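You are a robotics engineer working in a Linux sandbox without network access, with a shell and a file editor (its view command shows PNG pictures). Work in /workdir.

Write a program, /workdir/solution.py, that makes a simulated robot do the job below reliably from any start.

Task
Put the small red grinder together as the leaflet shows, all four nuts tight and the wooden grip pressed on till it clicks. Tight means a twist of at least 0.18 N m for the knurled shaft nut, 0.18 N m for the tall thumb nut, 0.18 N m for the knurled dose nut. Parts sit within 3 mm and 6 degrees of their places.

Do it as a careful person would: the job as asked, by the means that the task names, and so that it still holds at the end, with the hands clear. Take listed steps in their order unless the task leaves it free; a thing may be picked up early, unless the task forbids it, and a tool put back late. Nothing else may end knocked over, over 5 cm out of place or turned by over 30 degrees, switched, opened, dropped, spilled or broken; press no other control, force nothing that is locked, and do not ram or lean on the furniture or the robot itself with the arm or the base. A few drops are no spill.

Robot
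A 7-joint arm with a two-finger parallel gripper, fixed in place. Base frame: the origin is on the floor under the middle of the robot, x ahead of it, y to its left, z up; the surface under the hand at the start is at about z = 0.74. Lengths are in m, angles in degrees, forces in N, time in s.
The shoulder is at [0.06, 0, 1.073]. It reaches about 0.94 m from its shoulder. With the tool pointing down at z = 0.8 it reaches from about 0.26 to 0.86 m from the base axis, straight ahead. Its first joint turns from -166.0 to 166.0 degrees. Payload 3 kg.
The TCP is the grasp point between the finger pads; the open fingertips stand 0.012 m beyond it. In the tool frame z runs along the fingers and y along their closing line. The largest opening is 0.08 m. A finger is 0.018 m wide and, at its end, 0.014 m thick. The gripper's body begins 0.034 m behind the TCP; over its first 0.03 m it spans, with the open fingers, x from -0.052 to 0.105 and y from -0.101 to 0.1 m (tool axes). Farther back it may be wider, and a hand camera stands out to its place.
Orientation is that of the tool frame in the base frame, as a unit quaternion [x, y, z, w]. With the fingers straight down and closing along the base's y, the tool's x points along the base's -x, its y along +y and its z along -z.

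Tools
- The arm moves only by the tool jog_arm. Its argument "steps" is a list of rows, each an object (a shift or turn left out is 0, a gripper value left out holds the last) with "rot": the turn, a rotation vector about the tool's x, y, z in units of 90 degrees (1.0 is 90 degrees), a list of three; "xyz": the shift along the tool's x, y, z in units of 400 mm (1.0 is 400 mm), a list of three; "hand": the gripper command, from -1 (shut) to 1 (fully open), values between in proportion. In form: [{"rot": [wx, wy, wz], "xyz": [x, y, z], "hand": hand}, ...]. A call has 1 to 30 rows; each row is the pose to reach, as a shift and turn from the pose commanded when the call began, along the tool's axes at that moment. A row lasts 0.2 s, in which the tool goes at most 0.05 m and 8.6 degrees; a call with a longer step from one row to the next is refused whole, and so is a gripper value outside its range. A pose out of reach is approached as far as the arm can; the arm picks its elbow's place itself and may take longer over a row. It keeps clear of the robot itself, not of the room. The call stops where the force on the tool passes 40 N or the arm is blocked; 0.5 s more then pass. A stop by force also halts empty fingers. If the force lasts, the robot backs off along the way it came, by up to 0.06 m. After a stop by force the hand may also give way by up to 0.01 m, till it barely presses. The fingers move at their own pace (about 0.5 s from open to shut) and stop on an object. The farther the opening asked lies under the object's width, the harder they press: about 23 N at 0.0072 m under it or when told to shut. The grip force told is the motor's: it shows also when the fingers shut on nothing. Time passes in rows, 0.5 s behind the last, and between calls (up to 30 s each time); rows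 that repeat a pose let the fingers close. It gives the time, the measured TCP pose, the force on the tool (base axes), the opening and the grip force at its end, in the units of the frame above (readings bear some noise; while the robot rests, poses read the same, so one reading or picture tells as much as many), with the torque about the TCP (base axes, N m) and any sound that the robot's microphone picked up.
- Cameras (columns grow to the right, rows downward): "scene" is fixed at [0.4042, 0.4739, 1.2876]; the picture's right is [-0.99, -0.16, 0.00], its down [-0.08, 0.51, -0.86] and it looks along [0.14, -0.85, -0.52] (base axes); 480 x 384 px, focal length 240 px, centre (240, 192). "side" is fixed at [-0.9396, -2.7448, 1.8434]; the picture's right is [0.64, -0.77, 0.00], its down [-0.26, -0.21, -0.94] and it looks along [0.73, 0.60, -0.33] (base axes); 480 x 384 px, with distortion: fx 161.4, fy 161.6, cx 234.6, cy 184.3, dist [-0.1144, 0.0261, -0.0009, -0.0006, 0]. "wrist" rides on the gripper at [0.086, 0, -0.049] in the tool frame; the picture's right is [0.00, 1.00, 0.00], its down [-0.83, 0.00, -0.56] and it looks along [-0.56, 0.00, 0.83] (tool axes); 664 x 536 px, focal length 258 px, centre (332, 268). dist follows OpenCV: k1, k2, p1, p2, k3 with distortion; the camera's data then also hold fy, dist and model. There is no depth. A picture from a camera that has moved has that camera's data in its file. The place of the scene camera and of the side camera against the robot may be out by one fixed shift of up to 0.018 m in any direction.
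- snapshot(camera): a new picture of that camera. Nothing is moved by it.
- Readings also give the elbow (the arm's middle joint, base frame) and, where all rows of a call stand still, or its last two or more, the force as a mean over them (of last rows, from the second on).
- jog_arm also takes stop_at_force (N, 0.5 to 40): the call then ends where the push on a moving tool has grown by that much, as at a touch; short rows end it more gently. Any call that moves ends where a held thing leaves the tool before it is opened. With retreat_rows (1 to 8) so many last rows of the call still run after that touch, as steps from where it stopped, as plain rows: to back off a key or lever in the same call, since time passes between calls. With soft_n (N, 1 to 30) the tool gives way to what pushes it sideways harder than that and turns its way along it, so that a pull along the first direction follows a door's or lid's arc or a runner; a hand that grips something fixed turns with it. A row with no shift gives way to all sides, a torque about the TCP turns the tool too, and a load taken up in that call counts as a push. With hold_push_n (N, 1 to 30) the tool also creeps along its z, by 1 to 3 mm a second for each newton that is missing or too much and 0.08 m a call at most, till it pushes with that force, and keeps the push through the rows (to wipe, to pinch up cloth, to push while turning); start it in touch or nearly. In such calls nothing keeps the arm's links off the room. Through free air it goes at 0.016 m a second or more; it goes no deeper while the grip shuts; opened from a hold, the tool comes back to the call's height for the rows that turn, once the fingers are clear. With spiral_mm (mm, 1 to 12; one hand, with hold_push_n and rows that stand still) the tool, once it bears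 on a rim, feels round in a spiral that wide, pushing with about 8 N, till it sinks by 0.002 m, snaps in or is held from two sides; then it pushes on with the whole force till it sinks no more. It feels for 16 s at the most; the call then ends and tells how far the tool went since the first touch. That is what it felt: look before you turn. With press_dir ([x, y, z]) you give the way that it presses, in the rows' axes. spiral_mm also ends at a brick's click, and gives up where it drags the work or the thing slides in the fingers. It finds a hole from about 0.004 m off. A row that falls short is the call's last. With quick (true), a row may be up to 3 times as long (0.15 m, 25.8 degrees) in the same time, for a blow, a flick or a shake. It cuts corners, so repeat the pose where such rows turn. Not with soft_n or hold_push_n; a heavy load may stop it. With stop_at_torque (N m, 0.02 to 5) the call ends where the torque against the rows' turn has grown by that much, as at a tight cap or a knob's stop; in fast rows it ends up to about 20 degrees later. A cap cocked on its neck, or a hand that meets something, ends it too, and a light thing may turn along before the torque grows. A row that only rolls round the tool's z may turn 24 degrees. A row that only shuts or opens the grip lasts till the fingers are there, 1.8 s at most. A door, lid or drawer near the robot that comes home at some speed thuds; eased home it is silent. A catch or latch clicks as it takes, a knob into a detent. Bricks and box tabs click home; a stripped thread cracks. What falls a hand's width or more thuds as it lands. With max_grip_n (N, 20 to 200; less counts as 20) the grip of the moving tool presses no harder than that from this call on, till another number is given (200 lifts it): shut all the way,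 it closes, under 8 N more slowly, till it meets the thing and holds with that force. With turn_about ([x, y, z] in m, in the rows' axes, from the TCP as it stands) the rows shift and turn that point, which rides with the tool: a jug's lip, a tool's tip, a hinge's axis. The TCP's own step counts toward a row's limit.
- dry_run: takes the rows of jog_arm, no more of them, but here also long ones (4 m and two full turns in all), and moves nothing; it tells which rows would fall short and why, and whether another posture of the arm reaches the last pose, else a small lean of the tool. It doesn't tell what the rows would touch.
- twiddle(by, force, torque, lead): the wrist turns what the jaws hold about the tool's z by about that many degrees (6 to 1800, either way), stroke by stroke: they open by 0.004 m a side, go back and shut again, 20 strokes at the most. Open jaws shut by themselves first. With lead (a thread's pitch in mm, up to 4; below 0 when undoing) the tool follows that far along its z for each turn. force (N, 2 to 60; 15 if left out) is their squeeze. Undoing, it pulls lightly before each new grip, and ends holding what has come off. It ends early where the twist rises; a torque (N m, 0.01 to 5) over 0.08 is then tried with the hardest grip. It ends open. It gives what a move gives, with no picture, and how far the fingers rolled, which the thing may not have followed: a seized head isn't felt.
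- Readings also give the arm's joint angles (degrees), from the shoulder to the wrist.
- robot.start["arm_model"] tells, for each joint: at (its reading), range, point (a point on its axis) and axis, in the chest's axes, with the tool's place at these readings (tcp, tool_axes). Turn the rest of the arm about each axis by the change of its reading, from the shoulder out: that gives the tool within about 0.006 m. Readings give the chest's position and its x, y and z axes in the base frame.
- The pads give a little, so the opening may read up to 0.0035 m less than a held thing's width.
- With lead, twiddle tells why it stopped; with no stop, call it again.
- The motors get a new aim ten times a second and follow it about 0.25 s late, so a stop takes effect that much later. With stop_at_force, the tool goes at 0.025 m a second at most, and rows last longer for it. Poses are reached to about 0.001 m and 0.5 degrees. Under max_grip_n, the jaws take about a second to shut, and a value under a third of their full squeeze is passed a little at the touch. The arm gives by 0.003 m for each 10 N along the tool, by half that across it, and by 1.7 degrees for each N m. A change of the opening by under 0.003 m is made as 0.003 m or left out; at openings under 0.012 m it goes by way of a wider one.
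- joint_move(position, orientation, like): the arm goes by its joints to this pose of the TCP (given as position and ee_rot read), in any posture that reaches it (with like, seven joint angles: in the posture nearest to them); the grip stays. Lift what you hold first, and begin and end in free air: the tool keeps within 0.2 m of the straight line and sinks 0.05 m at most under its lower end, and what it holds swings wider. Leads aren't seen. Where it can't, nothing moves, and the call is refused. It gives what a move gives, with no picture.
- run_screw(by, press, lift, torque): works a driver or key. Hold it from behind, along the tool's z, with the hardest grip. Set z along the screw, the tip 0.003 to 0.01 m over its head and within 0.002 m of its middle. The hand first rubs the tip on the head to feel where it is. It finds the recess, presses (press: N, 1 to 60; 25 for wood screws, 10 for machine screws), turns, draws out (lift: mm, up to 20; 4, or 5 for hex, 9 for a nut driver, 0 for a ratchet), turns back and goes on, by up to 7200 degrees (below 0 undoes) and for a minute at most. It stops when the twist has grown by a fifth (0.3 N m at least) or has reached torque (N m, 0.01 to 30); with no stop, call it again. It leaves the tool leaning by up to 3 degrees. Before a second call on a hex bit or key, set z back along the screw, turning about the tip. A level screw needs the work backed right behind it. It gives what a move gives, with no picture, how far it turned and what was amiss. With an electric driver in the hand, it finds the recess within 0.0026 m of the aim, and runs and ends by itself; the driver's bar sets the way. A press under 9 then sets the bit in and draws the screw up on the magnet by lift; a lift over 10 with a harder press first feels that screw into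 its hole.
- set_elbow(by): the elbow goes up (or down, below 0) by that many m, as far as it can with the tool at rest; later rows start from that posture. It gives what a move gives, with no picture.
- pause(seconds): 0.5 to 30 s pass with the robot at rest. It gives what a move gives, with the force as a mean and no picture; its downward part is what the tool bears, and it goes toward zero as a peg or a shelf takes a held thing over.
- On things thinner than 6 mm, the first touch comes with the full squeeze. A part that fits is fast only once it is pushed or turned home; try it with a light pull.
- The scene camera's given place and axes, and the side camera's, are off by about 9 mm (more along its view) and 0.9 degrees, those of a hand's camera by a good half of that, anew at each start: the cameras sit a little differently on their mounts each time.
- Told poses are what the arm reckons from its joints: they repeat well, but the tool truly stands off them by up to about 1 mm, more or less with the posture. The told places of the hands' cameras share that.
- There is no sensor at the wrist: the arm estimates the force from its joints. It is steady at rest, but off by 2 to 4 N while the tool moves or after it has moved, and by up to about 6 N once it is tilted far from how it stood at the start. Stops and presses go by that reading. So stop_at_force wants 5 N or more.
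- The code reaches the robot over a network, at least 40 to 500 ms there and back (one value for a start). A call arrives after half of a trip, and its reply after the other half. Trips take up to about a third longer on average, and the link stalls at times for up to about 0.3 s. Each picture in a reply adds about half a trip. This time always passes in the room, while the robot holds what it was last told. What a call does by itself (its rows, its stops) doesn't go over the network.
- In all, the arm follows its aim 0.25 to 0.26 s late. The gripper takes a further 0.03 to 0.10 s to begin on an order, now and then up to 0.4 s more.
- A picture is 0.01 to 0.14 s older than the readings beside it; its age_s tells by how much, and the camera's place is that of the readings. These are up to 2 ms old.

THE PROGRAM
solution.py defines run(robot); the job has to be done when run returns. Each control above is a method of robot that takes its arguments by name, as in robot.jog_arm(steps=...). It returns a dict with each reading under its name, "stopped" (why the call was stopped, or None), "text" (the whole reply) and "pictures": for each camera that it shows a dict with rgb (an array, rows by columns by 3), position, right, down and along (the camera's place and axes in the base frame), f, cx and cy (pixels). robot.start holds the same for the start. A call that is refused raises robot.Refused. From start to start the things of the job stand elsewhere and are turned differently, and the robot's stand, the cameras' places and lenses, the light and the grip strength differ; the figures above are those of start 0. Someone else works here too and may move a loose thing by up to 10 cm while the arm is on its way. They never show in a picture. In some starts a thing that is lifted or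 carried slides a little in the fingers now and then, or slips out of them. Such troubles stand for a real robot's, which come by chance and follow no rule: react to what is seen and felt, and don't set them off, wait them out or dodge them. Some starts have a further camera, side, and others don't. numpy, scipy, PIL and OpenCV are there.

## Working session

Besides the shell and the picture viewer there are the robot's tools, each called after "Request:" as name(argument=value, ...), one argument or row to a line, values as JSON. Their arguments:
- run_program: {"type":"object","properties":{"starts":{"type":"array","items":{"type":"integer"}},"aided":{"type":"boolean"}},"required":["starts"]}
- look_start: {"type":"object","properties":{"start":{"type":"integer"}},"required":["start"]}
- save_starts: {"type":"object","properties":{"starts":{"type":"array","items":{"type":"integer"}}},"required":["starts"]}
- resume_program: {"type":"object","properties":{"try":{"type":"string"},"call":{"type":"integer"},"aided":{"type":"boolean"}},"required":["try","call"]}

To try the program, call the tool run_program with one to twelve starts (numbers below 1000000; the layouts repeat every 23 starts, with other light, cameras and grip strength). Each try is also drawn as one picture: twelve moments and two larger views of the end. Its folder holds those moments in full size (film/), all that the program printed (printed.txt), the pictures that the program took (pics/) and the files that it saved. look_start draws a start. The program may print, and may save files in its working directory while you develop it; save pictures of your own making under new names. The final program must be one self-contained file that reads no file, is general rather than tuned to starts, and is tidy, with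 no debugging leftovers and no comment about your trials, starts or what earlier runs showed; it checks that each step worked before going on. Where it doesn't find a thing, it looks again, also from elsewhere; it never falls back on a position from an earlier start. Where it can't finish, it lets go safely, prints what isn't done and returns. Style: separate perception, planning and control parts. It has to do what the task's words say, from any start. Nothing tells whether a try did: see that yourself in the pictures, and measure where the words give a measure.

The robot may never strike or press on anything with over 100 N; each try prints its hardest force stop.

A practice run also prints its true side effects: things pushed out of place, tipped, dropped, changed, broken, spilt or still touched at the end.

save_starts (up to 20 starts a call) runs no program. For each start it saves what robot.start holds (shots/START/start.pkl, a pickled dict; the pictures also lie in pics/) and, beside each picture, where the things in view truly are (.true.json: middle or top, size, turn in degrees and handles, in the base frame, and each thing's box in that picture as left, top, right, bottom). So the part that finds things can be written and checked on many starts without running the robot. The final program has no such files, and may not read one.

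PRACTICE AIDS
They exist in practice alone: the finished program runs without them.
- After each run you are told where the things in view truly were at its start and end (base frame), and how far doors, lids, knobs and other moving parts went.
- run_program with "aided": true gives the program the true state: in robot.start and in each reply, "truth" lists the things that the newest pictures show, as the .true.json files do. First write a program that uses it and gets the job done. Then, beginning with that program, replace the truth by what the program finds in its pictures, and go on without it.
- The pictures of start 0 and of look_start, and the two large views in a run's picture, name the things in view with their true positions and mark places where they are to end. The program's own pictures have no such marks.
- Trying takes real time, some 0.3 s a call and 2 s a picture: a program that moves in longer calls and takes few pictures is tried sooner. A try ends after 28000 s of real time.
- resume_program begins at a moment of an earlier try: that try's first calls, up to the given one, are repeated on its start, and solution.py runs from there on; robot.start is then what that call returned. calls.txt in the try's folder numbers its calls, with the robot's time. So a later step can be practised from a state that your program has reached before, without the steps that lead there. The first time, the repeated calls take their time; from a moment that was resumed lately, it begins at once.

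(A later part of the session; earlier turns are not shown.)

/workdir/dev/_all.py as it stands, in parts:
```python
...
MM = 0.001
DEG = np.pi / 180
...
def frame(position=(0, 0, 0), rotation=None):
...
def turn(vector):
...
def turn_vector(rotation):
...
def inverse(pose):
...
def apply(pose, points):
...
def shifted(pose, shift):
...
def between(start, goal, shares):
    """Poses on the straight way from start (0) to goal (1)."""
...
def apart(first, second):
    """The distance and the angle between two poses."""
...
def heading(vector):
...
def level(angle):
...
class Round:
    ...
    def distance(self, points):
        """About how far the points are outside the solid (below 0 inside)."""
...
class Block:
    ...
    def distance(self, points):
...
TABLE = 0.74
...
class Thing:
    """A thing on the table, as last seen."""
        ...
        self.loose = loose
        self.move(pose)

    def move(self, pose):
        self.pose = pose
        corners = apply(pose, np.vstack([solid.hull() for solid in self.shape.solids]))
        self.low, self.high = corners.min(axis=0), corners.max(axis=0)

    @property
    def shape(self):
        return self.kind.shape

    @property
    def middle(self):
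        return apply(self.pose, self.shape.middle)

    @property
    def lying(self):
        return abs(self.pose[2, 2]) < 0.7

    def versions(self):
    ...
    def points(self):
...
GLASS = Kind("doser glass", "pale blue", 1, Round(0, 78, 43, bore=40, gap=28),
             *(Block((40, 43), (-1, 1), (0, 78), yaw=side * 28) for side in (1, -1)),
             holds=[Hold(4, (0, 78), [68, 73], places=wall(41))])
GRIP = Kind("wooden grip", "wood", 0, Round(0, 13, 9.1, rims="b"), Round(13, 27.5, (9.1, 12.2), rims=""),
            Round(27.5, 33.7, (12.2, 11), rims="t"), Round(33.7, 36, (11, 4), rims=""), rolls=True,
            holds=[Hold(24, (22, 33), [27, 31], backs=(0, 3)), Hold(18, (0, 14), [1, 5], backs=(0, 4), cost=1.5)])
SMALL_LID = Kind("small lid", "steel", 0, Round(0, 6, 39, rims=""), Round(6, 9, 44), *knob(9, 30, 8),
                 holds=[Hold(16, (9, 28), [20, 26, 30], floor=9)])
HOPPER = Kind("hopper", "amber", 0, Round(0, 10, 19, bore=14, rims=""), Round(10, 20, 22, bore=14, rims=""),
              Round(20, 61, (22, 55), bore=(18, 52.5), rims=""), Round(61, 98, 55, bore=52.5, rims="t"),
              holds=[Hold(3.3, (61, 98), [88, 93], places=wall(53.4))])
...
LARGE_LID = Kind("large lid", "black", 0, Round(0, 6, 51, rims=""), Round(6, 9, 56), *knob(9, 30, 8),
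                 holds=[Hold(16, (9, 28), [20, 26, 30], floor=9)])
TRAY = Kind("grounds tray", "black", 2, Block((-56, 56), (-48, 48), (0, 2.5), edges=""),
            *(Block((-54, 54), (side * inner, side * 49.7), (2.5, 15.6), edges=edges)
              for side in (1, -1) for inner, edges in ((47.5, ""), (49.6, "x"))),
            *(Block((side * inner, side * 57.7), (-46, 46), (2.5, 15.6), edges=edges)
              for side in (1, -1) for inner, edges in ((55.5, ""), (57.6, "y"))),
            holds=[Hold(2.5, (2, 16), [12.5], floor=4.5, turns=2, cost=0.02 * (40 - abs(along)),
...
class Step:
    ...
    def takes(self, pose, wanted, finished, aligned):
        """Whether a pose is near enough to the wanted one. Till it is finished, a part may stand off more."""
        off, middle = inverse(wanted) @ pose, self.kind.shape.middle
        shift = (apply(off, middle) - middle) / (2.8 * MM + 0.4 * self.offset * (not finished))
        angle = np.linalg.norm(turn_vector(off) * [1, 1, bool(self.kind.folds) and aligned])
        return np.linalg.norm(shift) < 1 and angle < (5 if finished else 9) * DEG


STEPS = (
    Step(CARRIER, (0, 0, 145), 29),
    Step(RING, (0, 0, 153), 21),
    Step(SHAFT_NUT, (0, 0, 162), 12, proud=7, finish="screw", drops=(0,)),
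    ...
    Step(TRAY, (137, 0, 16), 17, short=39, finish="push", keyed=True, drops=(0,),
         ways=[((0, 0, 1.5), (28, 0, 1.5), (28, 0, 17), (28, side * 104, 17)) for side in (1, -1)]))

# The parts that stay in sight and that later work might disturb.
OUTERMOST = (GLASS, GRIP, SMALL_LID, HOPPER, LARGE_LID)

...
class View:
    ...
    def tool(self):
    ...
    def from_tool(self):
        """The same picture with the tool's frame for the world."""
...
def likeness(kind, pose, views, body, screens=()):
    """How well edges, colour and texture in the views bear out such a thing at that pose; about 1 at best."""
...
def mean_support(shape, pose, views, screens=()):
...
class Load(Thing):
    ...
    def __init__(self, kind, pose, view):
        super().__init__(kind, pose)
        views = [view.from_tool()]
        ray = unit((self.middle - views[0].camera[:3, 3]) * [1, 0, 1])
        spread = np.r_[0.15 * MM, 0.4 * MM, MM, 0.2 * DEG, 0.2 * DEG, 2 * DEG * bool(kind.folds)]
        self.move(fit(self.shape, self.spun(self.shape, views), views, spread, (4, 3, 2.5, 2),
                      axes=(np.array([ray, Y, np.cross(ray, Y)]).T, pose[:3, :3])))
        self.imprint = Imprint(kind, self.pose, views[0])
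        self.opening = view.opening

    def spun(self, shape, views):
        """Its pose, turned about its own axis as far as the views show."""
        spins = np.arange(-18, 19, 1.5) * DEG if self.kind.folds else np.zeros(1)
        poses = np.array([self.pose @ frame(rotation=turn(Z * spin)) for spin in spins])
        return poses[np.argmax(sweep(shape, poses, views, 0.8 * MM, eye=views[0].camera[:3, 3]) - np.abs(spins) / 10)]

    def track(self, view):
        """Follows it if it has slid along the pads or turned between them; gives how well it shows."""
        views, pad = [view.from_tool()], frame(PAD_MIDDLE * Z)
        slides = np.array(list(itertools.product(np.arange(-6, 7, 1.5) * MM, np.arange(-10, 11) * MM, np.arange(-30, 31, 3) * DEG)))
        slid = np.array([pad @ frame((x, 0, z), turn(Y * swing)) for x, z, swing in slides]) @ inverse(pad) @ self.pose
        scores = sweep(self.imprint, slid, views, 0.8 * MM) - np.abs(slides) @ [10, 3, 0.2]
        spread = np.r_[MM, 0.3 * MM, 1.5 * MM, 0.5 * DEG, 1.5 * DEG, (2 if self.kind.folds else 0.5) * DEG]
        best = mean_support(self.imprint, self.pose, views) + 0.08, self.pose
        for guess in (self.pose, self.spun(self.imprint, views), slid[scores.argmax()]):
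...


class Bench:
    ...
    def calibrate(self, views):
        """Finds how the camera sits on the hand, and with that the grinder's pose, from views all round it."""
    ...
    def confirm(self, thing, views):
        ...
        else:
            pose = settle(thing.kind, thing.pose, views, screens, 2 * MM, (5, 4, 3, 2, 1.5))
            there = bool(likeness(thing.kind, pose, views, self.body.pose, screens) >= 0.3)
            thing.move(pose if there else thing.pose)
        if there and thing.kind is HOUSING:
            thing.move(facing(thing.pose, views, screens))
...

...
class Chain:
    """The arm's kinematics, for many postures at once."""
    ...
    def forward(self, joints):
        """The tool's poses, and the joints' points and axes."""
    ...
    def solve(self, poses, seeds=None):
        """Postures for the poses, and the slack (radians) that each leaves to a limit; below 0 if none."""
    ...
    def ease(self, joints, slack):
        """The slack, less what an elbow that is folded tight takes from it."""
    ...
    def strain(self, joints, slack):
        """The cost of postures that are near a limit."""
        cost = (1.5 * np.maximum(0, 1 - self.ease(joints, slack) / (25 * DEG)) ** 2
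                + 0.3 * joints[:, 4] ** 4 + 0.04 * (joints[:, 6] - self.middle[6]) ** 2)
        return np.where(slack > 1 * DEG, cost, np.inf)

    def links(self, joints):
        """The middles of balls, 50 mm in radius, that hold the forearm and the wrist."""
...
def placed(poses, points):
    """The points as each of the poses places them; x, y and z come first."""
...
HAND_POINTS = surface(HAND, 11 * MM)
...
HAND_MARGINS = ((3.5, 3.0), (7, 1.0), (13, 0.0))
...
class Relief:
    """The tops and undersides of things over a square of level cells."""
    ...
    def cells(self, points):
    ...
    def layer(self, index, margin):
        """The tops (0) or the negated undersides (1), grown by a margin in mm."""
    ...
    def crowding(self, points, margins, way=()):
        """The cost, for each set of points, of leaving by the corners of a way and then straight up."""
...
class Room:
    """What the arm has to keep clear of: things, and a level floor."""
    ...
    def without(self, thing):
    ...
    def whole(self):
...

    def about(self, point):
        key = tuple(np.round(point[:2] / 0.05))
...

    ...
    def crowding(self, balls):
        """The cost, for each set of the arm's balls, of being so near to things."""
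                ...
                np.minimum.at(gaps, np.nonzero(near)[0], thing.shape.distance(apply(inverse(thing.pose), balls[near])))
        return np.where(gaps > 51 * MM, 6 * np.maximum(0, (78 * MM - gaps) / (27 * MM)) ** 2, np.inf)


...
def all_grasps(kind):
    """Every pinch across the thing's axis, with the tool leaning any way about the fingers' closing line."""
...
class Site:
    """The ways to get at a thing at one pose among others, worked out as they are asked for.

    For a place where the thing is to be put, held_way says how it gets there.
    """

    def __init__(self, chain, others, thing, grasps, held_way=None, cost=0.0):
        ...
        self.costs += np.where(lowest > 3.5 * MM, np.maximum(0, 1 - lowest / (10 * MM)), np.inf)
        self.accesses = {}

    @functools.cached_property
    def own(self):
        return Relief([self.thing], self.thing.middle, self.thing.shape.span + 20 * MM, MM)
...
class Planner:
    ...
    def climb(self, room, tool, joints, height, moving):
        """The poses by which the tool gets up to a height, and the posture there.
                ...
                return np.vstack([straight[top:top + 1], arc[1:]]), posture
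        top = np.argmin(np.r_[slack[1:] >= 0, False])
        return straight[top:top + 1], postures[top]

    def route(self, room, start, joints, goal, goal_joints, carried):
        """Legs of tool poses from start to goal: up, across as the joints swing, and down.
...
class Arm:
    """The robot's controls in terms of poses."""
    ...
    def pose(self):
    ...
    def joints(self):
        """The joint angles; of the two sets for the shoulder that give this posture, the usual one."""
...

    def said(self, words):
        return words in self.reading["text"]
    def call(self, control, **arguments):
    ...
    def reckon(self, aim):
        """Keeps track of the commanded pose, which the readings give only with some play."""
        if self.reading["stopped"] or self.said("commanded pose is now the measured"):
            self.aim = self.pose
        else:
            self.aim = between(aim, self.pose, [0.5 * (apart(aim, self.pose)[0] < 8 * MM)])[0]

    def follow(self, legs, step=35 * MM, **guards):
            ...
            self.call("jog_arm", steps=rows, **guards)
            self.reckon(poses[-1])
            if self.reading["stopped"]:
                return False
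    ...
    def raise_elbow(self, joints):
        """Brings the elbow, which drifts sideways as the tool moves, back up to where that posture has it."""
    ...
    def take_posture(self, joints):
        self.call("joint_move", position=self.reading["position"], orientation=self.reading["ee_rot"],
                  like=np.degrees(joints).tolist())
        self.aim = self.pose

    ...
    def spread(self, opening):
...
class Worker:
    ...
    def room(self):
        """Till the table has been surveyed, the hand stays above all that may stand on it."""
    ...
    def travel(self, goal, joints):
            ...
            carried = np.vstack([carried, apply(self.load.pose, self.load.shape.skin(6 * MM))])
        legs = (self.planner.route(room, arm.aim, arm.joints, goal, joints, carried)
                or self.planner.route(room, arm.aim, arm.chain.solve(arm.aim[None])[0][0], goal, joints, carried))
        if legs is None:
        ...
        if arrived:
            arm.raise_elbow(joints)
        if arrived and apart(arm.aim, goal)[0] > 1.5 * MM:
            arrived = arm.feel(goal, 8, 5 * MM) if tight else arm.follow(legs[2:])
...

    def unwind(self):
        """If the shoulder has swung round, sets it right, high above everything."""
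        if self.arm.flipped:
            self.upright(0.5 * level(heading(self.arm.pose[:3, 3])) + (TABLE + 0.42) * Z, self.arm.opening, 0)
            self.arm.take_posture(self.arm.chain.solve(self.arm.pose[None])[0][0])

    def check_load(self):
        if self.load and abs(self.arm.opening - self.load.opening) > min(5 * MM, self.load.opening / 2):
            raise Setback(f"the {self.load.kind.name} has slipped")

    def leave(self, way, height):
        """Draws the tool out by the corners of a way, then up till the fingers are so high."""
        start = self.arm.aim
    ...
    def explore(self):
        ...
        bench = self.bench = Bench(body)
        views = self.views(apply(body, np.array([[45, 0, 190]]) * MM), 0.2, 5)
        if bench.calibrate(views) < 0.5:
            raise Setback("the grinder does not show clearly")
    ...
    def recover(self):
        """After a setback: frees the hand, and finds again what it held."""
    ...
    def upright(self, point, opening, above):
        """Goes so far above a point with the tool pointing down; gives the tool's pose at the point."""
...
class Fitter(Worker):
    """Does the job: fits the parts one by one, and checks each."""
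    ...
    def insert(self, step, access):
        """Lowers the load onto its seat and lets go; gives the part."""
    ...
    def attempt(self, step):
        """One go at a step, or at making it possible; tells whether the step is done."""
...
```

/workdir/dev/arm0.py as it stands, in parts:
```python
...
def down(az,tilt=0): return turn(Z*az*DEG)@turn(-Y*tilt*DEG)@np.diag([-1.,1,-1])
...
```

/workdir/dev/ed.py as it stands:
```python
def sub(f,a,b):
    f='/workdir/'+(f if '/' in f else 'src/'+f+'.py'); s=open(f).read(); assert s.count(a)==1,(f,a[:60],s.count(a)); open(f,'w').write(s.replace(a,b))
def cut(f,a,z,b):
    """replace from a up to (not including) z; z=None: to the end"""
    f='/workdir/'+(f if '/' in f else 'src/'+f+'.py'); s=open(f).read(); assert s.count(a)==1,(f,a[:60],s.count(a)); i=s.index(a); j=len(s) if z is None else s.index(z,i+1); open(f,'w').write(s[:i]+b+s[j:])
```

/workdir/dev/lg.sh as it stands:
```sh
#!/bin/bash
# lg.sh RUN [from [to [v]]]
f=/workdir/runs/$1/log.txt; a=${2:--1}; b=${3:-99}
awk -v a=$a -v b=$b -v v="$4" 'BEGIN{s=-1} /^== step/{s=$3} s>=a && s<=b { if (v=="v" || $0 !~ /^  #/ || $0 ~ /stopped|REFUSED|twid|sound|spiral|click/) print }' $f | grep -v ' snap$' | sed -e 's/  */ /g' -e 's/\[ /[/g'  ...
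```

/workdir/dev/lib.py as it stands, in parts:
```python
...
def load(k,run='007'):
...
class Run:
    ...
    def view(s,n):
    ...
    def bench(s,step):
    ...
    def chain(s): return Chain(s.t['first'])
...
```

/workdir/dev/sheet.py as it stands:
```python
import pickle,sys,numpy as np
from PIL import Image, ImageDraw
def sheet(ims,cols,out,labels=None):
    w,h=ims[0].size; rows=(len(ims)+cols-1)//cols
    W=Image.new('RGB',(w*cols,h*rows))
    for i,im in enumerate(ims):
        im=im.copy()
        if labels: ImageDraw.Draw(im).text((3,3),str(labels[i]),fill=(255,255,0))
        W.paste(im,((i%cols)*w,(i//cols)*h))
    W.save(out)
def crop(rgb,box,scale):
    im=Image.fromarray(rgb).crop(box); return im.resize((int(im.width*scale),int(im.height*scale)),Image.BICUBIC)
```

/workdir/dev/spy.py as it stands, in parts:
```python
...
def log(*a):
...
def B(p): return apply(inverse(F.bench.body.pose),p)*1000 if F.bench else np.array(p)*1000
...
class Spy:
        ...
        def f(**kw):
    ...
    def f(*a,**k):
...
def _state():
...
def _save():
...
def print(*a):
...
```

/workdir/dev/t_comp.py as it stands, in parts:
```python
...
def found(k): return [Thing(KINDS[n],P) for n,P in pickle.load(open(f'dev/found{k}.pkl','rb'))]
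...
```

```bash
cd /workdir && W=250 dev/lg.sh 015_start29 -1 -1 v | tail -32; W=250 dev/lg.sh 014_start1 -1 99 v | grep -B8 -A6 "#493 "
```

```text
 #23 [8] t46 [200.5 -129.8 351.2] l12 F[0.7 -0.7 0.7] o80.0 g0 q[26 -8 -5 123 -11 71 -53]
 #26 [6] t50 [257.3 60.6 351.2] l11 F[1.8 -1. 0.3] o80.0 g0 q[16 -20 -17 135 -13 74 -35]
 #29 [6] t54 [277.5 223.2 351.7] l12 F[0.1 -1.6 -0.8] o80.0 g0 q[3 -14 -26 128 -11 76 -18]
 #32 [7] t58 [277.2 446.5 352.] l12 F[1. -0.9 0.] o80.0 g0 q[-11 12 -37 101 -1 77 -47]
 #35 [5] t62 [116.7 417.1 323.8] l0 F[0.5 -1.3 -0.5] o80.0 g0 q[-10 27 -32 86 15 71 -44]
 #38 [6] t67 [25.9 239.7 351.9] l12 F[0.2 -0.3 0.6] o80.0 g0 q[1 30 -23 76 1 83 -60]
 #41 [4] t70 [-63.9 143.6 323.3] l0 F[1.6 -1.2 1.2] o80.0 g0 q[-1 39 -13 64 9 78 -73]
 #44 [7] t74 [-29.3 -84.6 350.9] l12 F[1.6 -0.2 -0.4] o80.0 g0 q[20 32 -12 71 -5 82 -69]
 #47 [5] t78 [-17.1 -256.3 323.] l0 F[0.2 -1.3 0.6] o80.0 g0 q[25 36 -4 67 3 77 -59]
 search 0.5 13s found ['grounds tray[195 165 7]', 'large lid[-142 35 15]', 'hopper[-86 -141 50]', 'doser glass[-37 317 38]', 'small lid[163 327 15]', 'burr housing[-56 -437 24]', 'rack[208 -269 8]', 'ring stand[-31 -201 7]', 'finger guard[-69 -301 37
 search 0.3 0s found [] missing []
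 #50 [25] t110 [254.4 474. 183.4] l0 F[1.1 -0.9 -1.] o80.0 g0 q[-14 27 -37 111 21 49 -41]
 #51 set_[0.01] t111 [254.2 473.9 183.7] l0 F[0.8 -0.2 -0.4] o80.0 g0 q[-21 24 -28 111 15 48 -38]
 #54 [16] t118 [-82.4 86.4 200.3] l0 F[0.9 -0.9 -0.3] o80.0 g0 q[-1 45 -6 71 5 64 -47]
 #57 [15] t124 [-107.8 -35.6 199.7] l0 F[0.2 -0.9 0.4] o80.0 g0 q[16 53 -20 60 16 70 58]
 #60 [1] h29 t128 [-107.7 -36.6 199.6] l0 F[-0.1 -0.8 0.4] o28.8 g0 q[16 53 -20 60 16 70 58]
 #61 [30] t136 [-133.1 14.9 203.8] l4 F[-0.6 -1.1 -0.1] o28.8 g0 q[-4 56 8 52 -7 69 -122]
 #62 [8] t138 [-141.4 34. 206.9] l5 F[1. -0.8 0.7] o28.8 g0 q[-9 58 16 50 -14 69 -176]
 #63 [28, 8] t144 [-141.4 34.4 67.7] l5 F[0.9 -1. 0.9] o28.8 g0 q[-8 69 15 50 -16 57 -175]
 confirm large lid True s0.83 n3 d[0.5 -0.1 0.4] r[-0. -0.1 0.] TRUTH off[-0.4 0.7 0.2] tilt0 yaw193
 #66 [1] t147 [-141. 34.5 59.2] l5 F[0.6 -1.5 0.2] o28.8 g0 q[-8 70 14 49 -16 57 -175]
 #67 [9, 6.0] t150 [-141. 34.7 33.4] l5 F[-0.3 -1.1 -0.2] o28.8 g0 q[-8 73 14 47 -16 56 -176] the forearm leant on something, up to 5 N
 #68 [1] h0 t151 [-141.6 34.5 33.6] l5 F[-0.1 -1.2 -0.1] o16.6 g30 q[-8 74 14 46 -16 56 -176] the forearm leant on something, up to 6 N
 grip large lid s0.43 n212 o16.6 d[-0. -0.8 0.] r[0.2 -0.1 0.] TRUTH off[-0.4 1.5 0.2] tilt0 yaw193
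 #71 [7, 12] t156 [-140.5 34.9 57.5] l5 F[1. -1.2 -0.5] o16.6 g28 q[-8 70 15 50 -16 57 -176] the forearm leant on something, up to 11 N
 #72 [30] t162 [178. 489.1 157.3] l5 F[1.3 -1.5 -0.9] o16.6 g29 q[-24 38 -23 92 13 56 -57]
 #73 [1] t164 [196.5 499. 157.6] l5 F[1.2 -0.1 -0.3] o16.6 g29 q[-24 38 -24 94 14 56 -53]
 #74 [20, 8] t168 [196.3 499.8 57.5] l5 F[1.6 -1.2 0.1] o16.6 g29 q[-27 47 -21 93 17 47 -54]
 track s0.81 TRUTH off[1. -1. 0.] tilt0 yaw13
 #77 [14, 5] t174 [196.3 499.9 33.5] l5 F[2.2 -0.5 3.2] o16.6 g29 q[-27 50 -20 92 17 45 -54]
 #78 [1] h29 t175 [196.8 499.3 32.1] l5 F[1. -0.1 0.7] o28.8 g0 q[-27 50 -20 92 17 45 -54]
 #79 [8, 12] t178 [197.3 499.3 61.9] l5 F[0.3 -0.4 -1.] o28.8 g0 q[-27 47 -21 93 16 47 -53]
 #484 [1] h35 t1422 [-134.8 -68.4 162.3] l24 F[-2.5 0.1 0.5] o34.8 g0 q[41 42 12 90 -26 27 -152]
 #485 [30] t1429 [-159.5 -54. 248.9] l3 F[-0.6 0.8 0.4] o34.8 g0 q[54 54 -9 49 6 74 0]
 #486 [4] t1431 [-152.9 -64.3 251.] l0 F[-1.1 -0.2 -0.9] o34.8 g0 q[55 58 -11 41 10 82 28]
 #487 [30, 8] t1438 [-153.1 -64.2 100.9] l0 F[-0.6 1.5 0.6] o34.8 g0 q[56 65 -12 51 12 66 26]
 #488 [10, 8] t1441 [-153.1 -64.3 51.] l0 F[-1.1 1. -1.] o34.8 g0 q[56 70 -11 48 12 63 26]
 confirm dose plate True s1.07 n3 d[-0.6 -0.4 0.7] r[0.1 0.4 0.] TRUTH off[1.5 0.5 -0.9] tilt0 yaw47
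 #491 [1] t1444 [-153.8 -64.8 43.6] l1 F[-0.9 0.7 -0.2] o34.8 g0 q[55 72 -11 46 13 63 26]
 #492 [8, 6.0] t1446 [-154.1 -64.8 21.1] l1 F[-1. 0.6 0.2] o34.8 g0 q[55 76 -11 42 12 64 26]
 #493 [1] h0 t1447 [-153.9 -64.8 21.1] l1 F[-1.5 1.2 0.8] o20.0 g24 q[55 76 -11 42 12 64 26] stopped in row 1: the force on the tool passed its limit at 40 N (the readings are from after the stop); the commanded pose is now the measured one
 grip dose plate s0.73 n191 o20.0 d[-0.1 0.5 0.1] r[0. -0. -0.] TRUTH off[1.2 0.7 -0.8] tilt0 yaw45
 #496 [7, 12] t1451 [-154.3 -64.8 46.3] l1 F[-1.5 0.7 0.2] o20.0 g24 q[55 72 -11 45 12 64 26]
 #497 [30] t1458 [65. -0.8 256.9] l1 F[-0.8 0.9 -0.5] o20.0 g24 q[37 8 9 120 -1 52 -126]
 #498 [3] t1459 [112.5 -0.8 245.9] l0 F[-2. 1.6 0.3] o20.0 g24 q[36 2 10 130 -1 48 -147]
 #499 [2] t1461 [111.8 -0.7 188.9] l0 F[-1.8 1. -0.9] o20.0 g24 q[36 8 11 132 -2 40 -146]
 track s0.86 TRUTH off[-0.5 -0.1 -1.1] tilt1 yaw219
```

```bash
cd /workdir && cat > /tmp/a.py <<'E'
import sys; sys.path.insert(0,'dev')
from lib import *
for run,n,step in (('015_start29',68,0),('014_start1',493,9)):
    r=Run(run); ch=r.chain(); S=r.states[step]; K={k.name:k for k in globals().values() if isinstance(k,Kind)}
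    things=[Thing(K[a],p,l) for a,p,l in S['things']]
    rep=[x for x in r.t['replies'] if x[0]==n][0][3]; q=np.radians(rep['joint angles']); balls=ch.links(q[None])[0]
    print(run,rep['joint angles'],rep.get('stops so far'))
    for b in balls:
        d=[(t.shape.distance(apply(inverse(t.pose),b[None]))[0]*1000,t.kind.name) for t in things]; print(np.round(apply(inverse(r.body),b)*1000),[(round(a),n) for a,n in sorted(d)[:2]])
    _,pts,ax=ch.forward(q[None]); print('joints',np.round(apply(inverse(r.body),pts[0])*1000)); print(ax[0]@r.body[:3,:3])
E
python3 /tmp/a.py
```

```text
015_start29 [-7.7, 73.5, 14.3, 46.5, -16.3, 56.3, -175.8] None
[-36.  51. 232.] [(54, 'grinder body'), (195, 'hopper')]
[-33.   4. 232.] [(65, 'grinder body'), (165, 'hopper')]
[-30. -46. 231.] [(50, 'grinder body'), (143, 'hopper')]
[ 17. -18. 258.] [(78, 'grinder body'), (190, 'hopper')]
[ 65. -10. 284.] [(108, 'grinder body'), (235, 'hopper')]
[106.  23. 309.] [(137, 'grinder body'), (288, 'hopper')]
[140.  50. 328.] [(171, 'grinder body'), (321, 'dose nut')]
[184.  53. 352.] [(212, 'grinder body'), (336, 'dose nut')]
[227.  56. 376.] [(252, 'grinder body'), (358, 'dose nut')]
[340.  40. 346.] [(296, 'grinder body'), (340, 'dose nut')]
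[-124.   33.  233.] [(107, 'grinder body'), (144, 'easel')]
[-80.  36. 233.] [(89, 'grinder body'), (180, 'hopper')]
joints [[ 665.   14.  333.]
 [ 665.   14.  333.]
 [ 366.   57.  423.]
 [ 340.   40.  346.]
 [ -36.   39.  232.]
 [ -36.   39.  232.]
 [-133.   34.  134.]]
[[ 0.     0.     1.   ]
 [-0.143 -0.99   0.   ]
 [-0.949  0.137  0.284]
 [-0.069 -0.969  0.237]
 [-0.876 -0.055 -0.478]
 [ 0.068 -0.998 -0.01 ]
 [-0.09   0.004 -0.996]]
014_start1 [54.8, 76.0, -10.7, 41.7, 12.3, 63.6, 26.5] 1, the hardest at 40 N
[-69. -47. 228.] [(59, 'thumb nut'), (64, 'burr housing')]
[-67. -94. 229.] [(67, 'thumb nut'), (84, 'grinder body')]
[ -64. -144.  229.] [(99, 'thumb nut'), (112, 'burr housing')]
[ -16. -116.  254.] [(67, 'thumb nut'), (89, 'grinder body')]
[  32. -109.  279.] [(85, 'thumb nut'), (108, 'grinder body')]
[ 75. -77. 301.] [(112, 'thumb nut'), (132, 'burr housing')]
[110. -50. 319.] [(145, 'thumb nut'), (153, 'grinder body')]
[154. -48. 342.] [(189, 'grinder body'), (193, 'thumb nut')]
[199. -46. 365.] [(228, 'grinder body'), (241, 'thumb nut')]
[310. -24. 331.] [(261, 'grinder body'), (274, 'doser star')]
[-156.  -63.  221.] [(117, 'easel'), (126, 'grinder body')]
[-112.  -61.  225.] [(100, 'grinder body'), (100, 'thumb nut')]
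joints [[ 633.   22.  333.]
 [ 633.   22.  333.]
 [ 332.  -35.  409.]
 [ 310.  -24.  331.]
 [ -68.  -59.  229.]
 [ -68.  -59.  229.]
 [-155.  -64.  121.]]
[[ 0.     0.     1.   ]
 [ 0.187 -0.982  0.   ]
 [-0.953 -0.182  0.242]
 [ 0.14  -0.974 -0.18 ]
 [-0.89  -0.044 -0.454]
 [ 0.044 -0.999  0.01 ]
 [ 0.011 -0.01  -1.   ]]
```

```bash
cd /workdir && cp -r src /tmp/src_ctx6 && python3 - <<'E'
import sys; sys.path.insert(0,'dev')
from ed import *
# A
sub('h_hand','''np.array([[45, 0, 190]]) * MM), 0.2, 5)
        if bench.calibrate(views) < 0.5:''','''np.array([[45, 0, 190]]) * MM), 0.2, 6)
        if bench.calibrate(views) < 0.55:''')
# D
sub('b_kit','''         ways=[((0, 0, 1.5), (28, 0, 1.5), (28, 0, 17), (28, side * 104, 17)) for side in (1, -1)]))''',
'''         ways=[((0, 0, 1.5), (28, side * 1.5, 1.5), (28, -side * 1.5, 1.5), (28, -side * 1.5, 17), (28, side * 104, 17))
               for side in (1, -1)]))''')
cut('b_kit','''        off, middle = inverse(wanted) @ pose''','''

STEPS = (''','''        off, shape = inverse(wanted) @ pose, self.kind.shape
        shift = (apply(off, shape.middle) - shape.middle) / (np.array([4, 4, 2.8]) * MM + 0.4 * self.offset * (not finished))
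        swing, most = turn_vector(off), (5 if finished else 9) * DEG
        return (np.linalg.norm(shift) < 1 and np.hypot(*swing[:2]) < min(most, 3 * MM / shape.high[1])
                and abs(swing[2]) * bool(self.kind.folds) * aligned < most)
''')
sub('b_kit','(GLASS, GRIP, SMALL_LID, HOPPER, LARGE_LID)','(GRIP, SMALL_LID, LARGE_LID)')
sub('f_plan','''        self.accesses = {}

    @functools.cached_property
    def own''','''        if held_way:
            self.costs[(self.tools[..., :3, 3] - thing.middle) @ held_way[-1] < 0] = np.inf
        self.accesses = {}

    @functools.cached_property
    def own''')
sub('f_plan','held_way says how it gets there.','held_way says how it gets there; it goes ahead of the hand.')
sub('d_know','''        views = [view.from_tool()]
        ray =''','''        self.opening = view.opening
        self.spins = bool(kind.folds) and self.opening > 8 * MM
        views = [view.from_tool()]
        ray =''')
sub('d_know','2 * DEG * bool(kind.folds)]\n        self.move(fit','2 * DEG * self.spins]\n        self.move(fit')
sub('d_know','''views[0])
        self.opening = view.opening
''','''views[0])
''')
sub('d_know','if self.kind.folds else np.zeros(1)','if self.spins else np.zeros(1)')
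sub('d_know','(2 if self.kind.folds else 0.5)','(2 if self.spins else 0.5)')
# G
sub('e_chain','''                + 0.3 * joints[:, 4] ** 4''','''                + 6 * np.maximum(0, joints[:, 3] / (6 * DEG) - 28) ** 2 + 0.9 * np.maximum(0, 1 - joints[:, 5] / (8 * DEG)) ** 2
                + 0.3 * joints[:, 4] ** 4''')
sub('e_chain','The cost of postures that are near a limit.','The cost of postures that are near a limit, or have the wrist stretched straight.')
sub('f_plan','np.where(gaps > 51 * MM, 6 * np.maximum(0, (78 * MM - gaps) / (27 * MM)) ** 2, np.inf)','np.where(gaps > 58 * MM, 6 * np.maximum(0, (83 * MM - gaps) / (25 * MM)) ** 2, np.inf)')
sub('f_plan','''        top = np.argmin(np.r_[slack[1:] >= 0, False])''','''        top = np.argmin(np.r_[(slack[1:] >= 0) & (postures[1:, 3] < 173 * DEG), False])''')
sub('g_arm','''        if self.reading["stopped"] or self.said("commanded pose is now the measured"):
            self.aim = self.pose
        else:
            self.aim = between(aim, self.pose, [0.5 * (apart(aim, self.pose)[0] < 8 * MM)])[0]''','''        lost = self.halted or self.said("commanded pose is now the measured") or apart(aim, self.pose)[0] > 12 * MM
        self.aim = self.pose if lost else between(aim, self.pose, [0.5])[0]''')
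sub('g_arm','''            self.reckon(poses[-1])
            if self.reading["stopped"]:''','''            self.reckon(poses[-1])
            if self.halted:''')
sub('g_arm','''    def said(self, words):''','''    @property
    def halted(self):
        return bool(self.reading["stopped"]) or self.said("out of reach")

    def said(self, words):''')
cut('h_hand','''    def unwind(self):''','''    def check_load''','''    def unwind(self):
        """If the shoulder or the forearm has swung round, sets it right, high above everything."""
        arm = self.arm
        if arm.flipped or abs(arm.joints[4]) > 95 * DEG:
            try:
                self.upright(0.5 * level(heading(arm.pose[:3, 3])) + (TABLE + 0.42) * Z, arm.opening, 0)
            except Setback:
                self.leave((), TABLE + 0.4)
            if arm.pose[2, 3] > TABLE + 0.38:
                arm.take_posture(arm.chain.solve(arm.pose[None])[0][0])

''')
E
cat dev/t_plan.py dev/t_comp.py | head -70
```

```text
from t_comp import *
def desc(a,body):
    T=a.thing.pose@a.grasp; L=inverse(body)@T
    return f"c{a.cost:.1f} lean{np.degrees(np.arccos(-T[2,2])):.0f} o{(a.opening-a.width)*500:.0f}{'B' if a.open_way else ''}{'S' if a.held_way else ''}"
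for k in map(int,sys.argv[1:] if __name__=="__main__" else []):
    d=pickle.load(open(f'runs/007_start{k}/shots.pkl','rb')); body=d['body']; F=found(k); P=Planner(Chain(d['start'])); out=[]
    for t in F:
        t.loose=bool(t.kind.holds)
    T0=time.time()
    for i,step in enumerate(STEPS):
        for th in F:
            if th.kind is step.kind and P.walled_in(Room(F),th,STEPS[:i],body):
                mv=P.aside(Room(F),th,all_grasps(th.kind)); out.append(f"early {th.kind.name}(aside): {mv and desc(mv.pick,body)} {time.time()-T0:.0f}s")
                if mv: th.move(th.kind.settled(mv.place.thing.pose))
    for step in STEPS:
        for n in range(4):
            t0=time.time(); th=next(t for t in F if t.kind is step.kind and t.loose)
            mv,direct=P.transfer(Room(F),th,step,body)
            if mv is None: out.append(f"{step.kind.name}: NONE {time.time()-t0:.0f}s"); direct=True
            else: out.append(f"{mv.pick.thing.kind.name}{'' if direct else '(aside)'}: {mv.cost:.1f} [{desc(mv.pick,body)}|{desc(mv.place,body)} dz{(mv.place.thing.pose[2,3]-step.landing(body)[2,3])*1000*direct:.0f}] {time.time()-t0:.0f}s")
            if len(sys.argv)==2: print(out[-1],flush=True)
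            if direct: th.move(body@step.seat); th.loose=False; break
            p=mv.place.thing; min(F,key=lambda t:np.linalg.norm(t.middle-mv.pick.thing.middle)).move(p.kind.settled(p.pose))
    if len(sys.argv)>2: print(k,f'{time.time()-T0:.0f}s',*[o for o in out if 'NONE' in o or 'aside' in o or float(o.split(': ')[1].split()[0])>9],sep='\n  ',flush=True)
from truth import *
import _all
from collections import defaultdict
KINDS={k.name:k for k in vars(_all).values() if isinstance(k,Kind)}
def found(k): return [Thing(KINDS[n],P) for n,P in pickle.load(open(f'dev/found{k}.pkl','rb'))]
def comps(kind,pose,views,body,screens):
    E,I,O,C=[],[],[],[]
    for v in views:
        E.append(support(kind.shape,pose,v,screens)); tint=v.tint(kind.tint,body)/255; sil=v.paint(np.zeros_like(v.clear),kind.shape,pose); free=v.uncovered(screens)>0
        I.append(tint[(sil>0)&free]); O.append(tint[(cv2.dilate(sil,np.ones((7,7)))>sil)&free])
        _,px,_=visible_outline(v,kind.shape,pose,screens,1.0); m=np.zeros_like(sil); px=np.round(px).astype(int); m[px[:,1],px[:,0]]=1
        m=(sil>cv2.dilate(m,np.ones((3,3))))&free; C.append(np.linalg.norm(v.grain[m],axis=1))
    return [np.concatenate(x).mean() if len(np.concatenate(x)) else 0 for x in (E,I,O,C)]
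if __name__=='__main__':
  R=defaultdict(list)
  for k in range(12):
    d,vs=load(k); body=d['body']; use=[v for v in vs if v.tag!='search']; S=Search(body,use); F=found(k)
    for th in F[3:]:
        others=[t for t in F if t is not th]; scr=[(t.shape,t.pose) for t in others if t.shape.high[2]>25*MM]
        R[th.kind.name].append(comps(th.kind,th.pose,S.best_views(th.shape,th.pose,scr),body,scr))
        for K,tl in {RING:[(CARRIER,0),(THUMB_NUT,85),(THUMB_NUT,180)],CARRIER:[(RING,0),(SWEEPER,0)],STAR:[(SWEEPER,0),(THUMB_NUT,180)],SWEEPER:[(STAR,0)],LARGE_LID:[(TRAY,0)],SHAFT_NUT:[(PLATE,0)]}.get(th.kind,[]):
            sc,P=S.examine(K,K.resting(tl),np.r_[th.middle[:2],TABLE],others)
            if P is not None: R[f'  {K.name[-7:]}{tl} on {th.kind.name[-7:]}'].append(comps(K,P,S.best_views(K.shape,P,scr),body,scr))
  np.set_printoptions(precision=2)
  for n,a in R.items(): print(f'{n:26s}',*[c+str(np.percentile(np.array(a)[:,i],[0,50,100])) for i,c in enumerate('EIOC')])
```

```bash
cd /workdir && python3 - <<'E'
import sys; sys.path.insert(0,'dev')
from ed import *
sub('f_plan','''    def about(self, point):''','''    @functools.cached_property
    def astray(self):
        return Relief([thing for thing in self.things if thing.loose], np.zeros(3), 1.2, 8 * MM)

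    def headroom(self, points):
        """How far each set of points may sink and stay well above things, wherever a loose one may have been put."""
        tops = np.maximum(self.whole.layer(0, 20)[self.whole.cells(points)],
                          self.astray.layer(0, 120)[self.astray.cells(points)] - 105 * MM)
        return (points[2] - np.maximum(tops, self.floor + 35 * MM)).min(axis=1)

    def about(self, point):''')
cut('f_plan','''    def route(self''',None,'''    def skim(self, room, postures, moving, ends):
        """The tool's poses for the postures, lowered as far as things, the arm and the heights of the two ends allow."""
        arc = self.chain.forward(postures)[0]
        most = np.maximum(0, room.headroom(placed(arc, moving)))
        most[[0, -1]] = np.minimum(most[[0, -1]], arc[[0, -1], 2, 3] - ends)
        drops, easy = np.zeros(len(arc)), np.ones(len(arc), bool)
        for share in (0.25, 0.5, 0.75, 1):
            joints, slack = self.chain.solve(np.array([shifted(pose, -share * drop * Z) for pose, drop in zip(arc, most)]), postures)
            easy &= self.chain.strain(joints, slack) + room.crowding(self.chain.links(joints)) < 4
            easy &= (self.chain.ease(joints, slack) > 5 * DEG) & (joints[:, 5] > 10 * DEG)
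            drops[easy] = share * most[easy]
        along = np.cumsum([0] + [max(shift, 0.2 * swing) for shift, swing in map(apart, arc, arc[1:])])
        drops = (drops + 1.2 * np.maximum(0, np.abs(along - along[:, None]) - 15 * MM)).min(axis=1)
        return np.array([shifted(pose, -max(0.0, drop) * Z) for pose, drop in zip(arc, drops)])

    def route(self, room, start, joints, goal, goal_joints, carried, low):
        """Legs of tool poses from start to goal: up, across as the joints swing, and down.

        carried are the points of the fingers and of what they hold, in the tool's frame. On the way across they
        stay above all that is loose, since it may have been moved. A low way spares what slips a deep fall.
        """
        moving = np.vstack([HAND_POINTS, carried])
        lowest = max(room.floor, TABLE + 0.1) + 15 * MM
        for height in np.arange(min(start[2, 3], goal[2, 3]), TABLE + 0.6, 0.02):
            if all(placed(tool[None], moving)[2].min() + max(0.0, height - tool[2, 3]) > lowest for tool in (start, goal)):
                rising, first = self.climb(room, start, joints, height, moving)
                sinking, last = self.climb(room, goal, goal_joints, height, moving)
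                arc = self.swing(room, first, last, moving, 16, lowest)
                if arc is not None:
                    if low:
                        ends = [tool[2, 3] if len(way) == 1 else way[-1][2, 3] for tool, way in ((start, rising), (goal, sinking))]
                        arc = self.skim(room, np.linspace(first, last, len(arc)), moving, ends)
                    way = np.vstack([rising[:-1], arc, sinking[-2::-1] if len(sinking) > 1 else sinking[:0]])
                    return [way[:1], way[1:], goal[None]]
        return None
''')
sub('f_plan','sinking[-2::-1] if len(sinking) > 1 else sinking[:0]','sinking[:-1][::-1]')
sub('h_hand','''        legs = (self.planner.route(room, arm.aim, arm.joints, goal, joints, carried)
                or self.planner.route(room, arm.aim, arm.chain.solve(arm.aim[None])[0][0], goal, joints, carried))''',
'''        wishes = goal, joints, carried, bool(self.load) and not self.bench.missing
        legs = (self.planner.route(room, arm.aim, arm.joints, *wishes)
                or self.planner.route(room, arm.aim, arm.chain.solve(arm.aim[None])[0][0], *wishes))''')
E
(python3 dev/t_plan.py 0 1 2 3 4 5 > /tmp/p1.txt 2>&1 &  python3 dev/t_plan.py 6 7 8 9 10 11 > /tmp/p2.txt 2>&1; wait); cat /tmp/p1.txt /tmp/p2.txt
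```

```text
0
  68s
  spring: 10.8 [c2.4 lean24 o7|c6.5 lean68 o7 dz0] 1s
  hopper(aside): 0.0 [c0.0 lean1 o7|c0.0 lean0 o7 dz-0] 4s
  spring(aside): 7.8 [c6.4 lean11 o7|c0.1 lean8 o7 dz-0] 20s
  thumb nut(aside): 8.0 [c4.7 lean40 o6|c1.8 lean40 o6 dz-0] 5s
1
  45s
  early dose plate(aside): c1.1 lean0 o7 11s
  burr carrier(aside): 2.4 [c0.5 lean15 o6|c0.4 lean15 o6 dz-0] 3s
  thumb nut(aside): 2.6 [c0.8 lean10 o7|c0.0 lean3 o7 dz-0] 9s
2
  28s
  thumb nut(aside): 7.4 [c4.3 lean60 o7|c1.6 lean30 o7 dz-0] 3s
3
  58s
  hopper(aside): 0.0 [c0.0 lean0 o7|c0.0 lean0 o7 dz-0] 3s
  thumb nut(aside): 0.2 [c0.2 lean2 o7|c0.0 lean0 o7 dz-0] 9s
4
  26s
  thumb nut: 10.8 [c6.2 lean28 o3|c4.1 lean60 o7 dz0] 1s
  thumb nut(aside): 0.5 [c0.4 lean8 o7|c0.1 lean8 o7 dz-0] 4s
5
  20s
  thumb nut(aside): 3.7 [c0.9 lean19 o7|c0.3 lean15 o7 dz-0] 5s
  wooden grip(aside): 1.7 [c0.2 lean7 o7|c0.0 lean0 o7 dz-0] 3s
6
  39s
  thumb nut(aside): 11.1 [c10.1 lean24 o7|c0.6 lean23 o7 dz-0] 3s
  thumb nut(aside): 5.8 [c2.3 lean45 o7|c2.1 lean20 o7 dz-0] 3s
  large lid: NONE 3s
7
  28s
8
  44s
  hopper(aside): 0.0 [c0.0 lean3 o7|c0.0 lean0 o7 dz-0] 11s
  thumb nut(aside): 3.2 [c3.0 lean4 o7|c0.2 lean0 o7 dz-0] 6s
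  hopper(aside): 0.0 [c0.0 lean0 o7|c0.0 lean0 o7 dz-0] 1s
  wooden grip(aside): 0.6 [c0.1 lean5 o7|c0.0 lean0 o7 dz-0] 4s
9
  55s
  thumb nut(aside): 3.2 [c2.6 lean11 o7|c0.1 lean8 o7 dz-0] 6s
  thumb nut(aside): 3.5 [c2.6 lean15 o7|c0.4 lean15 o7 dz-0] 8s
  sweeper(aside): 10.1 [c7.2 lean40 o7|c2.8 lean40 o7 dz-0] 3s
  wooden grip: 9.8 [c3.2 lean14 o7|c6.1 lean68 o7 dz0] 1s
10
  24s
11
  30s
  grounds tray(aside): 3.5 [c2.9 lean15 o7S|c0.3 lean15 o7 dz-0] 3s
```

```bash
cd /workdir && cat > /tmp/a.py <<'E'
import sys; sys.path.insert(0,'dev')
from t_comp import *
k=6; d=pickle.load(open(f'runs/007_start{k}/shots.pkl','rb')); body=d['body']; F=found(k); ch=Chain(d['start'])
for t in F: t.loose=bool(t.kind.holds); print(t.kind.name,np.round(apply(inverse(body),t.middle)*1000),end='; ')
th=next(t for t in F if t.kind is LARGE_LID); room=Room(F).without(th); G=all_grasps(LARGE_LID)
S=Site(ch,room,th,G); tools=S.tools[np.isfinite(S.costs)]; q,sl=ch.solve(tools); ok=sl>DEG; tools,q,sl=tools[ok],q[ok],sl[ok]
balls=ch.links(q); gaps=np.min([t.shape.distance(apply(inverse(t.pose),balls)) for t in room.things],axis=0)
near=room.about(th.middle); c=near.crowding(placed(tools,HAND_POINTS),HAND_MARGINS)
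print()
for i in np.argsort(-gaps.min(1)-np.isfinite(c))[:25]: print(np.round(gaps[i].min()*1000),gaps[i].argmin(),c[i],np.round(inverse(body)[:3,:3]@tools[i,:3,2],2),np.round(np.degrees(q[i])),ch.strain(q[i:i+1],sl[i:i+1]))
E
python3 /tmp/a.py
```

```text
grinder body [63.  2. 95.]; easel [-277.  354.  131.]; easel [-325. -120.  131.]; grounds tray [193. 163.   8.]; large lid [-141.   34.   15.]; hopper [ -86. -141.   49.]; doser glass [-39. 317.  39.]; small lid [159. 328.  16.]; burr housing [ -53. -437.   25.]; rack [ 211. -270.    9.]; ring stand [ -30. -200.    8.]; finger guard [ -66. -302.   37.]; dose plate [254. 275.   7.]; burr carrier [243. -40.   8.]; burr ring [ 207. -455.    4.]; doser star [ 53. 157.  10.]; sweeper [-53. 145.   6.]; shaft nut [  36. -245.    7.]; dose nut [236.  45.   9.]; thumb nut [ 173. -140.   11.]; thumb nut [ 219. -412.   18.]; wooden grip [ 101. -272.   12.]; spring [  14. -162.   11.]; spring [ 151. -344.   10.]; 
55.0 0 0.0 [-0.08 -0.03 -1.  ] [  -2.   73.    1.   46.    1.   57. -202.] [1.093]
55.0 2 1.0 [-0.05  0.07 -1.  ] [   0.   76.   -1.   41.   -3.   61. -128.] [0.445]
55.0 2 0.0 [-0.08  0.   -1.  ] [  -1.   72.   -0.   47.   -0.   56. -181.] [0.311]
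55.0 0 0.0 [-0.08 -0.01 -1.  ] [  -1.   73.    0.   47.    1.   56. -192.] [0.4]
54.0 2 0.0 [-0.06  0.06 -1.  ] [   0.   74.   -1.   43.   -3.   59. -139.] [0.336]
54.0 2 0.0 [-0.08  0.02 -1.  ] [  -1.   73.   -0.   47.   -1.   56. -170.] [0.283]
53.0 2 0.0 [-0.07  0.05 -1.  ] [  -0.   73.   -1.   45.   -2.   57. -149.] [0.286]
53.0 2 0.0 [-0.08  0.03 -1.  ] [  -0.   73.   -1.   46.   -2.   56. -160.] [0.272]
52.0 2 1.0 [-0.05  0.07 -1.  ] [   0.   76.   -1.   40.   -3.   61. -128.] [0.489]
52.0 0 0.0 [-0.08 -0.03 -1.  ] [  -2.   74.    1.   45.    1.   57. -202.] [1.094]
52.0 2 0.0 [-0.08  0.   -1.  ] [  -1.   73.   -0.   46.   -0.   56. -181.] [0.327]
52.0 0 0.0 [-0.08 -0.01 -1.  ] [  -1.   73.    0.   46.    1.   56. -192.] [0.4]
51.0 2 0.0 [-0.06  0.06 -1.  ] [   0.   75.   -1.   43.   -3.   59. -139.] [0.366]
50.0 2 0.0 [-0.08  0.02 -1.  ] [  -1.   73.   -0.   46.   -1.   56. -170.] [0.299]
50.0 2 0.0 [-0.07  0.05 -1.  ] [  -0.   74.   -1.   44.   -2.   57. -149.] [0.309]
50.0 2 0.0 [-0.08  0.03 -1.  ] [  -0.   73.   -1.   46.   -2.   56. -160.] [0.291]
48.0 2 1.0 [-0.05  0.07 -1.  ] [   0.   77.   -1.   39.   -3.   61. -128.] [0.569]
48.0 0 1.0 [-0.08 -0.03 -1.  ] [  -2.   75.    1.   45.    1.   56. -202.] [1.094]
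47.0 2 0.0 [-0.08  0.   -1.  ] [  -1.   74.   -0.   46.   -0.   56. -181.] [0.354]
47.0 0 0.0 [-0.08 -0.01 -1.  ] [  -1.   74.    0.   45.    1.   56. -192.] [0.402]
47.0 2 0.0 [-0.06  0.06 -1.  ] [   0.   76.   -1.   42.   -3.   59. -139.] [0.42]
46.0 2 0.0 [-0.08  0.02 -1.  ] [  -1.   74.   -0.   45.   -1.   56. -170.] [0.328]
46.0 2 0.0 [-0.07  0.05 -1.  ] [  -0.   75.   -1.   43.   -2.   57. -149.] [0.349]
46.0 2 0.0 [-0.08  0.03 -1.  ] [  -0.   74.   -1.   45.   -2.   56. -160.] [0.323]
38.0 0 3.0 [-0.16 -0.06 -0.99] [  -2.   68.    1.   57.    3.   46. -204.] [1.267]
```

```bash
cd /workdir && python3 - <<'E'
import sys; sys.path.insert(0,'dev')
from ed import *
sub('f_plan','np.where(gaps > 58 * MM, 6 * np.maximum(0, (83 * MM - gaps) / (25 * MM)) ** 2, np.inf)','np.where(gaps > 51 * MM, 6 * np.maximum(0, (82 * MM - gaps) / (27 * MM)) ** 2, np.inf)')
sub('h_hand','''            arm.raise_elbow(joints)
''','''            self.mind_elbow(room, joints)
''')
sub('h_hand','''    def unwind(self):''','''    def mind_elbow(self, room, joints):
        """Undoes the elbow's drift from a planned posture, and does so exactly where the forearm will be short of room."""
        arm, chain = self.arm, self.arm.chain
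        arm.raise_elbow(joints)
        drifted = chain.solve(chain.forward(joints[None])[0], arm.joints)[0]
        planned, feared = room.crowding(chain.links(np.vstack([joints, drifted])))
        posture = chain.solve(arm.aim[None], joints)[0][0]
        if feared > max(3.5, planned + 0.5) and np.abs(posture - arm.joints).max() < 35 * DEG and not arm.flipped:
            arm.take_posture(posture)

    def unwind(self):''')
sub('g_arm','''        self.call("joint_move", position=self.reading["position"], orientation=self.reading["ee_rot"],
                  like=np.degrees(joints).tolist())
        self.aim = self.pose''','''        self.call("joint_move", position=self.aim[:3, 3].tolist(), like=np.degrees(joints).tolist(),
                  orientation=Rotation.from_matrix(self.aim[:3, :3]).as_quat().tolist())
        self.reckon(self.aim)''')
E
python3 dev/t_plan.py 6 1
```

```text
6
  26s
  early large lid(aside): c6.4 lean5 o7 11s
  thumb nut(aside): 11.3 [c10.2 lean24 o7|c0.6 lean23 o7 dz-0] 3s
  thumb nut(aside): 5.8 [c2.3 lean45 o7|c2.1 lean20 o7 dz-0] 2s
1
  26s
  early dose plate(aside): c0.8 lean0 o7 6s
  burr carrier(aside): 2.4 [c0.5 lean15 o6|c0.4 lean15 o6 dz-0] 1s
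  thumb nut(aside): 2.6 [c0.8 lean10 o7|c0.0 lean3 o7 dz-0] 7s
```

```bash
cd /workdir && python3 - <<'E'
import sys; sys.path.insert(0,'dev')
from ed import *
sub('d_know','''            there = bool(likeness(thing.kind, pose, views, self.body.pose, screens) >= 0.3)
''','''            there = bool(likeness(thing.kind, pose, views, self.body.pose, screens) >= 0.3
                         or mean_support(thing.shape, pose, views, screens) > 0.55)
''')
E
cat > dev/inject.py <<'E'
# ---- dev only: lets go of the load on purpose during a carry, to get falls to practise on ----
DROP=dict(armed=None,done=False,at=None)
_call=Arm.call
def _inj_call(arm,control,**kw):
    d=DROP['armed']
    if d is not None and control=='jog_arm' and F.load is not None and len(kw['steps'])>0 and 'xyz' in kw['steps'][0]:
        rows=kw['steps']; P=[arm.aim@frame(np.array(r['xyz'])*0.4,turn(np.array(r['rot'])*90*DEG))@F.load.pose for r in rows]
        near=[i for i,p in enumerate(P) if np.linalg.norm((apply(p,F.load.shape.middle)-d[0])[:2])<=d[1]]
        if near:
            i=max(near[0]-1,0); DROP.update(armed=None,done=True,at=P[near[0]][:3,3])
            rows=[dict(r,hand=float(min(1,(arm.opening+0.01)/0.04-1))) if j>=i else r for j,r in enumerate(rows[:i+3])]
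            _call(arm,control,steps=rows); _call(arm,'jog_arm',steps=[{}]*2,stop_at_force=30); log(' INJECTED drop at',B(DROP['at']))
            arm.aim=arm.aim@frame(np.array(rows[-1]['xyz'])*0.4,turn(np.array(rows[-1]['rot'])*90*DEG))
            _call(arm,'jog_arm',steps=[{'hand':-1}]); arm.reading=dict(arm.reading,stopped='the held thing left the tool'); return
    _call(arm,control,**kw)
Arm.call=_inj_call
def _seed(robot): return np.random.default_rng(int(robot.start['pictures']['wrist']['rgb'].astype(np.int64).sum())%2**31)
E
cat > dev/drops.py <<'E'
# ---- dev only: collects pictures of fallen parts ----
SAMPLES=[]; _fit=Fitter.fit; _K0={}
def _dropfit(f,step):
    i=STEPS.index(step)
    if not _K0: _K0['rng']=_seed(f.arm.robot); _K0['k']=int(_K0['rng'].choice(K0S)); log('K0',_K0['k'])
    rng,k0=_K0['rng'],_K0['k']
    if i<k0: return _fit(f,step)
    if i>=k0+6: raise SystemExit
    log(f'== step {i} {step.kind.name} drop'); DROP['done']=False
    ins=Fitter.insert
    def insert(f,step,access):
        DROP['armed']=(access.thing.middle,rng.uniform(0.008,0.13 if step.kind is not TRAY else 0.2)+0.1*(step.kind is TRAY)); return ins(f,step,access)
    f.insert=lambda s,a:insert(f,s,a)
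    for _ in range(4):
        try: f.unwind(); f.attempt(step); break
        except Setback:
            if DROP['done']: break
            f.recover()
    DROP['armed']=None
    if not DROP['done']: return True
    f.load=None; n0=f.arm.robot.n; about=DROP['at']; T=[]
    def views(*a,**k):
        try: vs=f.views(*a,**k)
        except Setback: vs=[]
        T.extend(f.arm.robot.truth or [])
    f.arm.spread(0.08)
    patch=about*[1,1,0]+np.array([0.08*level(angle)+(TABLE+0.01)*Z for angle in range(6)])
    views(patch,0.3,3)
    views(apply(f.bench.body.pose,np.array([[0,0,150],[112,0,110],[150,0,20],[100,90,5],[100,-90,5]])*MM),0.24,5,leans=(34,46,22,58,10))
    for r in REPLIES:
        if r[0]>n0 and r[1]=='snapshot': T.extend(r[3].get('truth') or [])
    SAMPLES.append(dict(step=i,state=_state(),at=about,first=n0,last=f.arm.robot.n)); pickle.dump(SAMPLES,open('samples.pkl','wb')); _save()
    return True
Fitter.fit=_dropfit
MAXSB=30
K0S=[0,0,2,5,8,8,12,13]
E
python3 dev/build.py spy dev/inject.py dev/drops.py
```

```text
2489 lines
```

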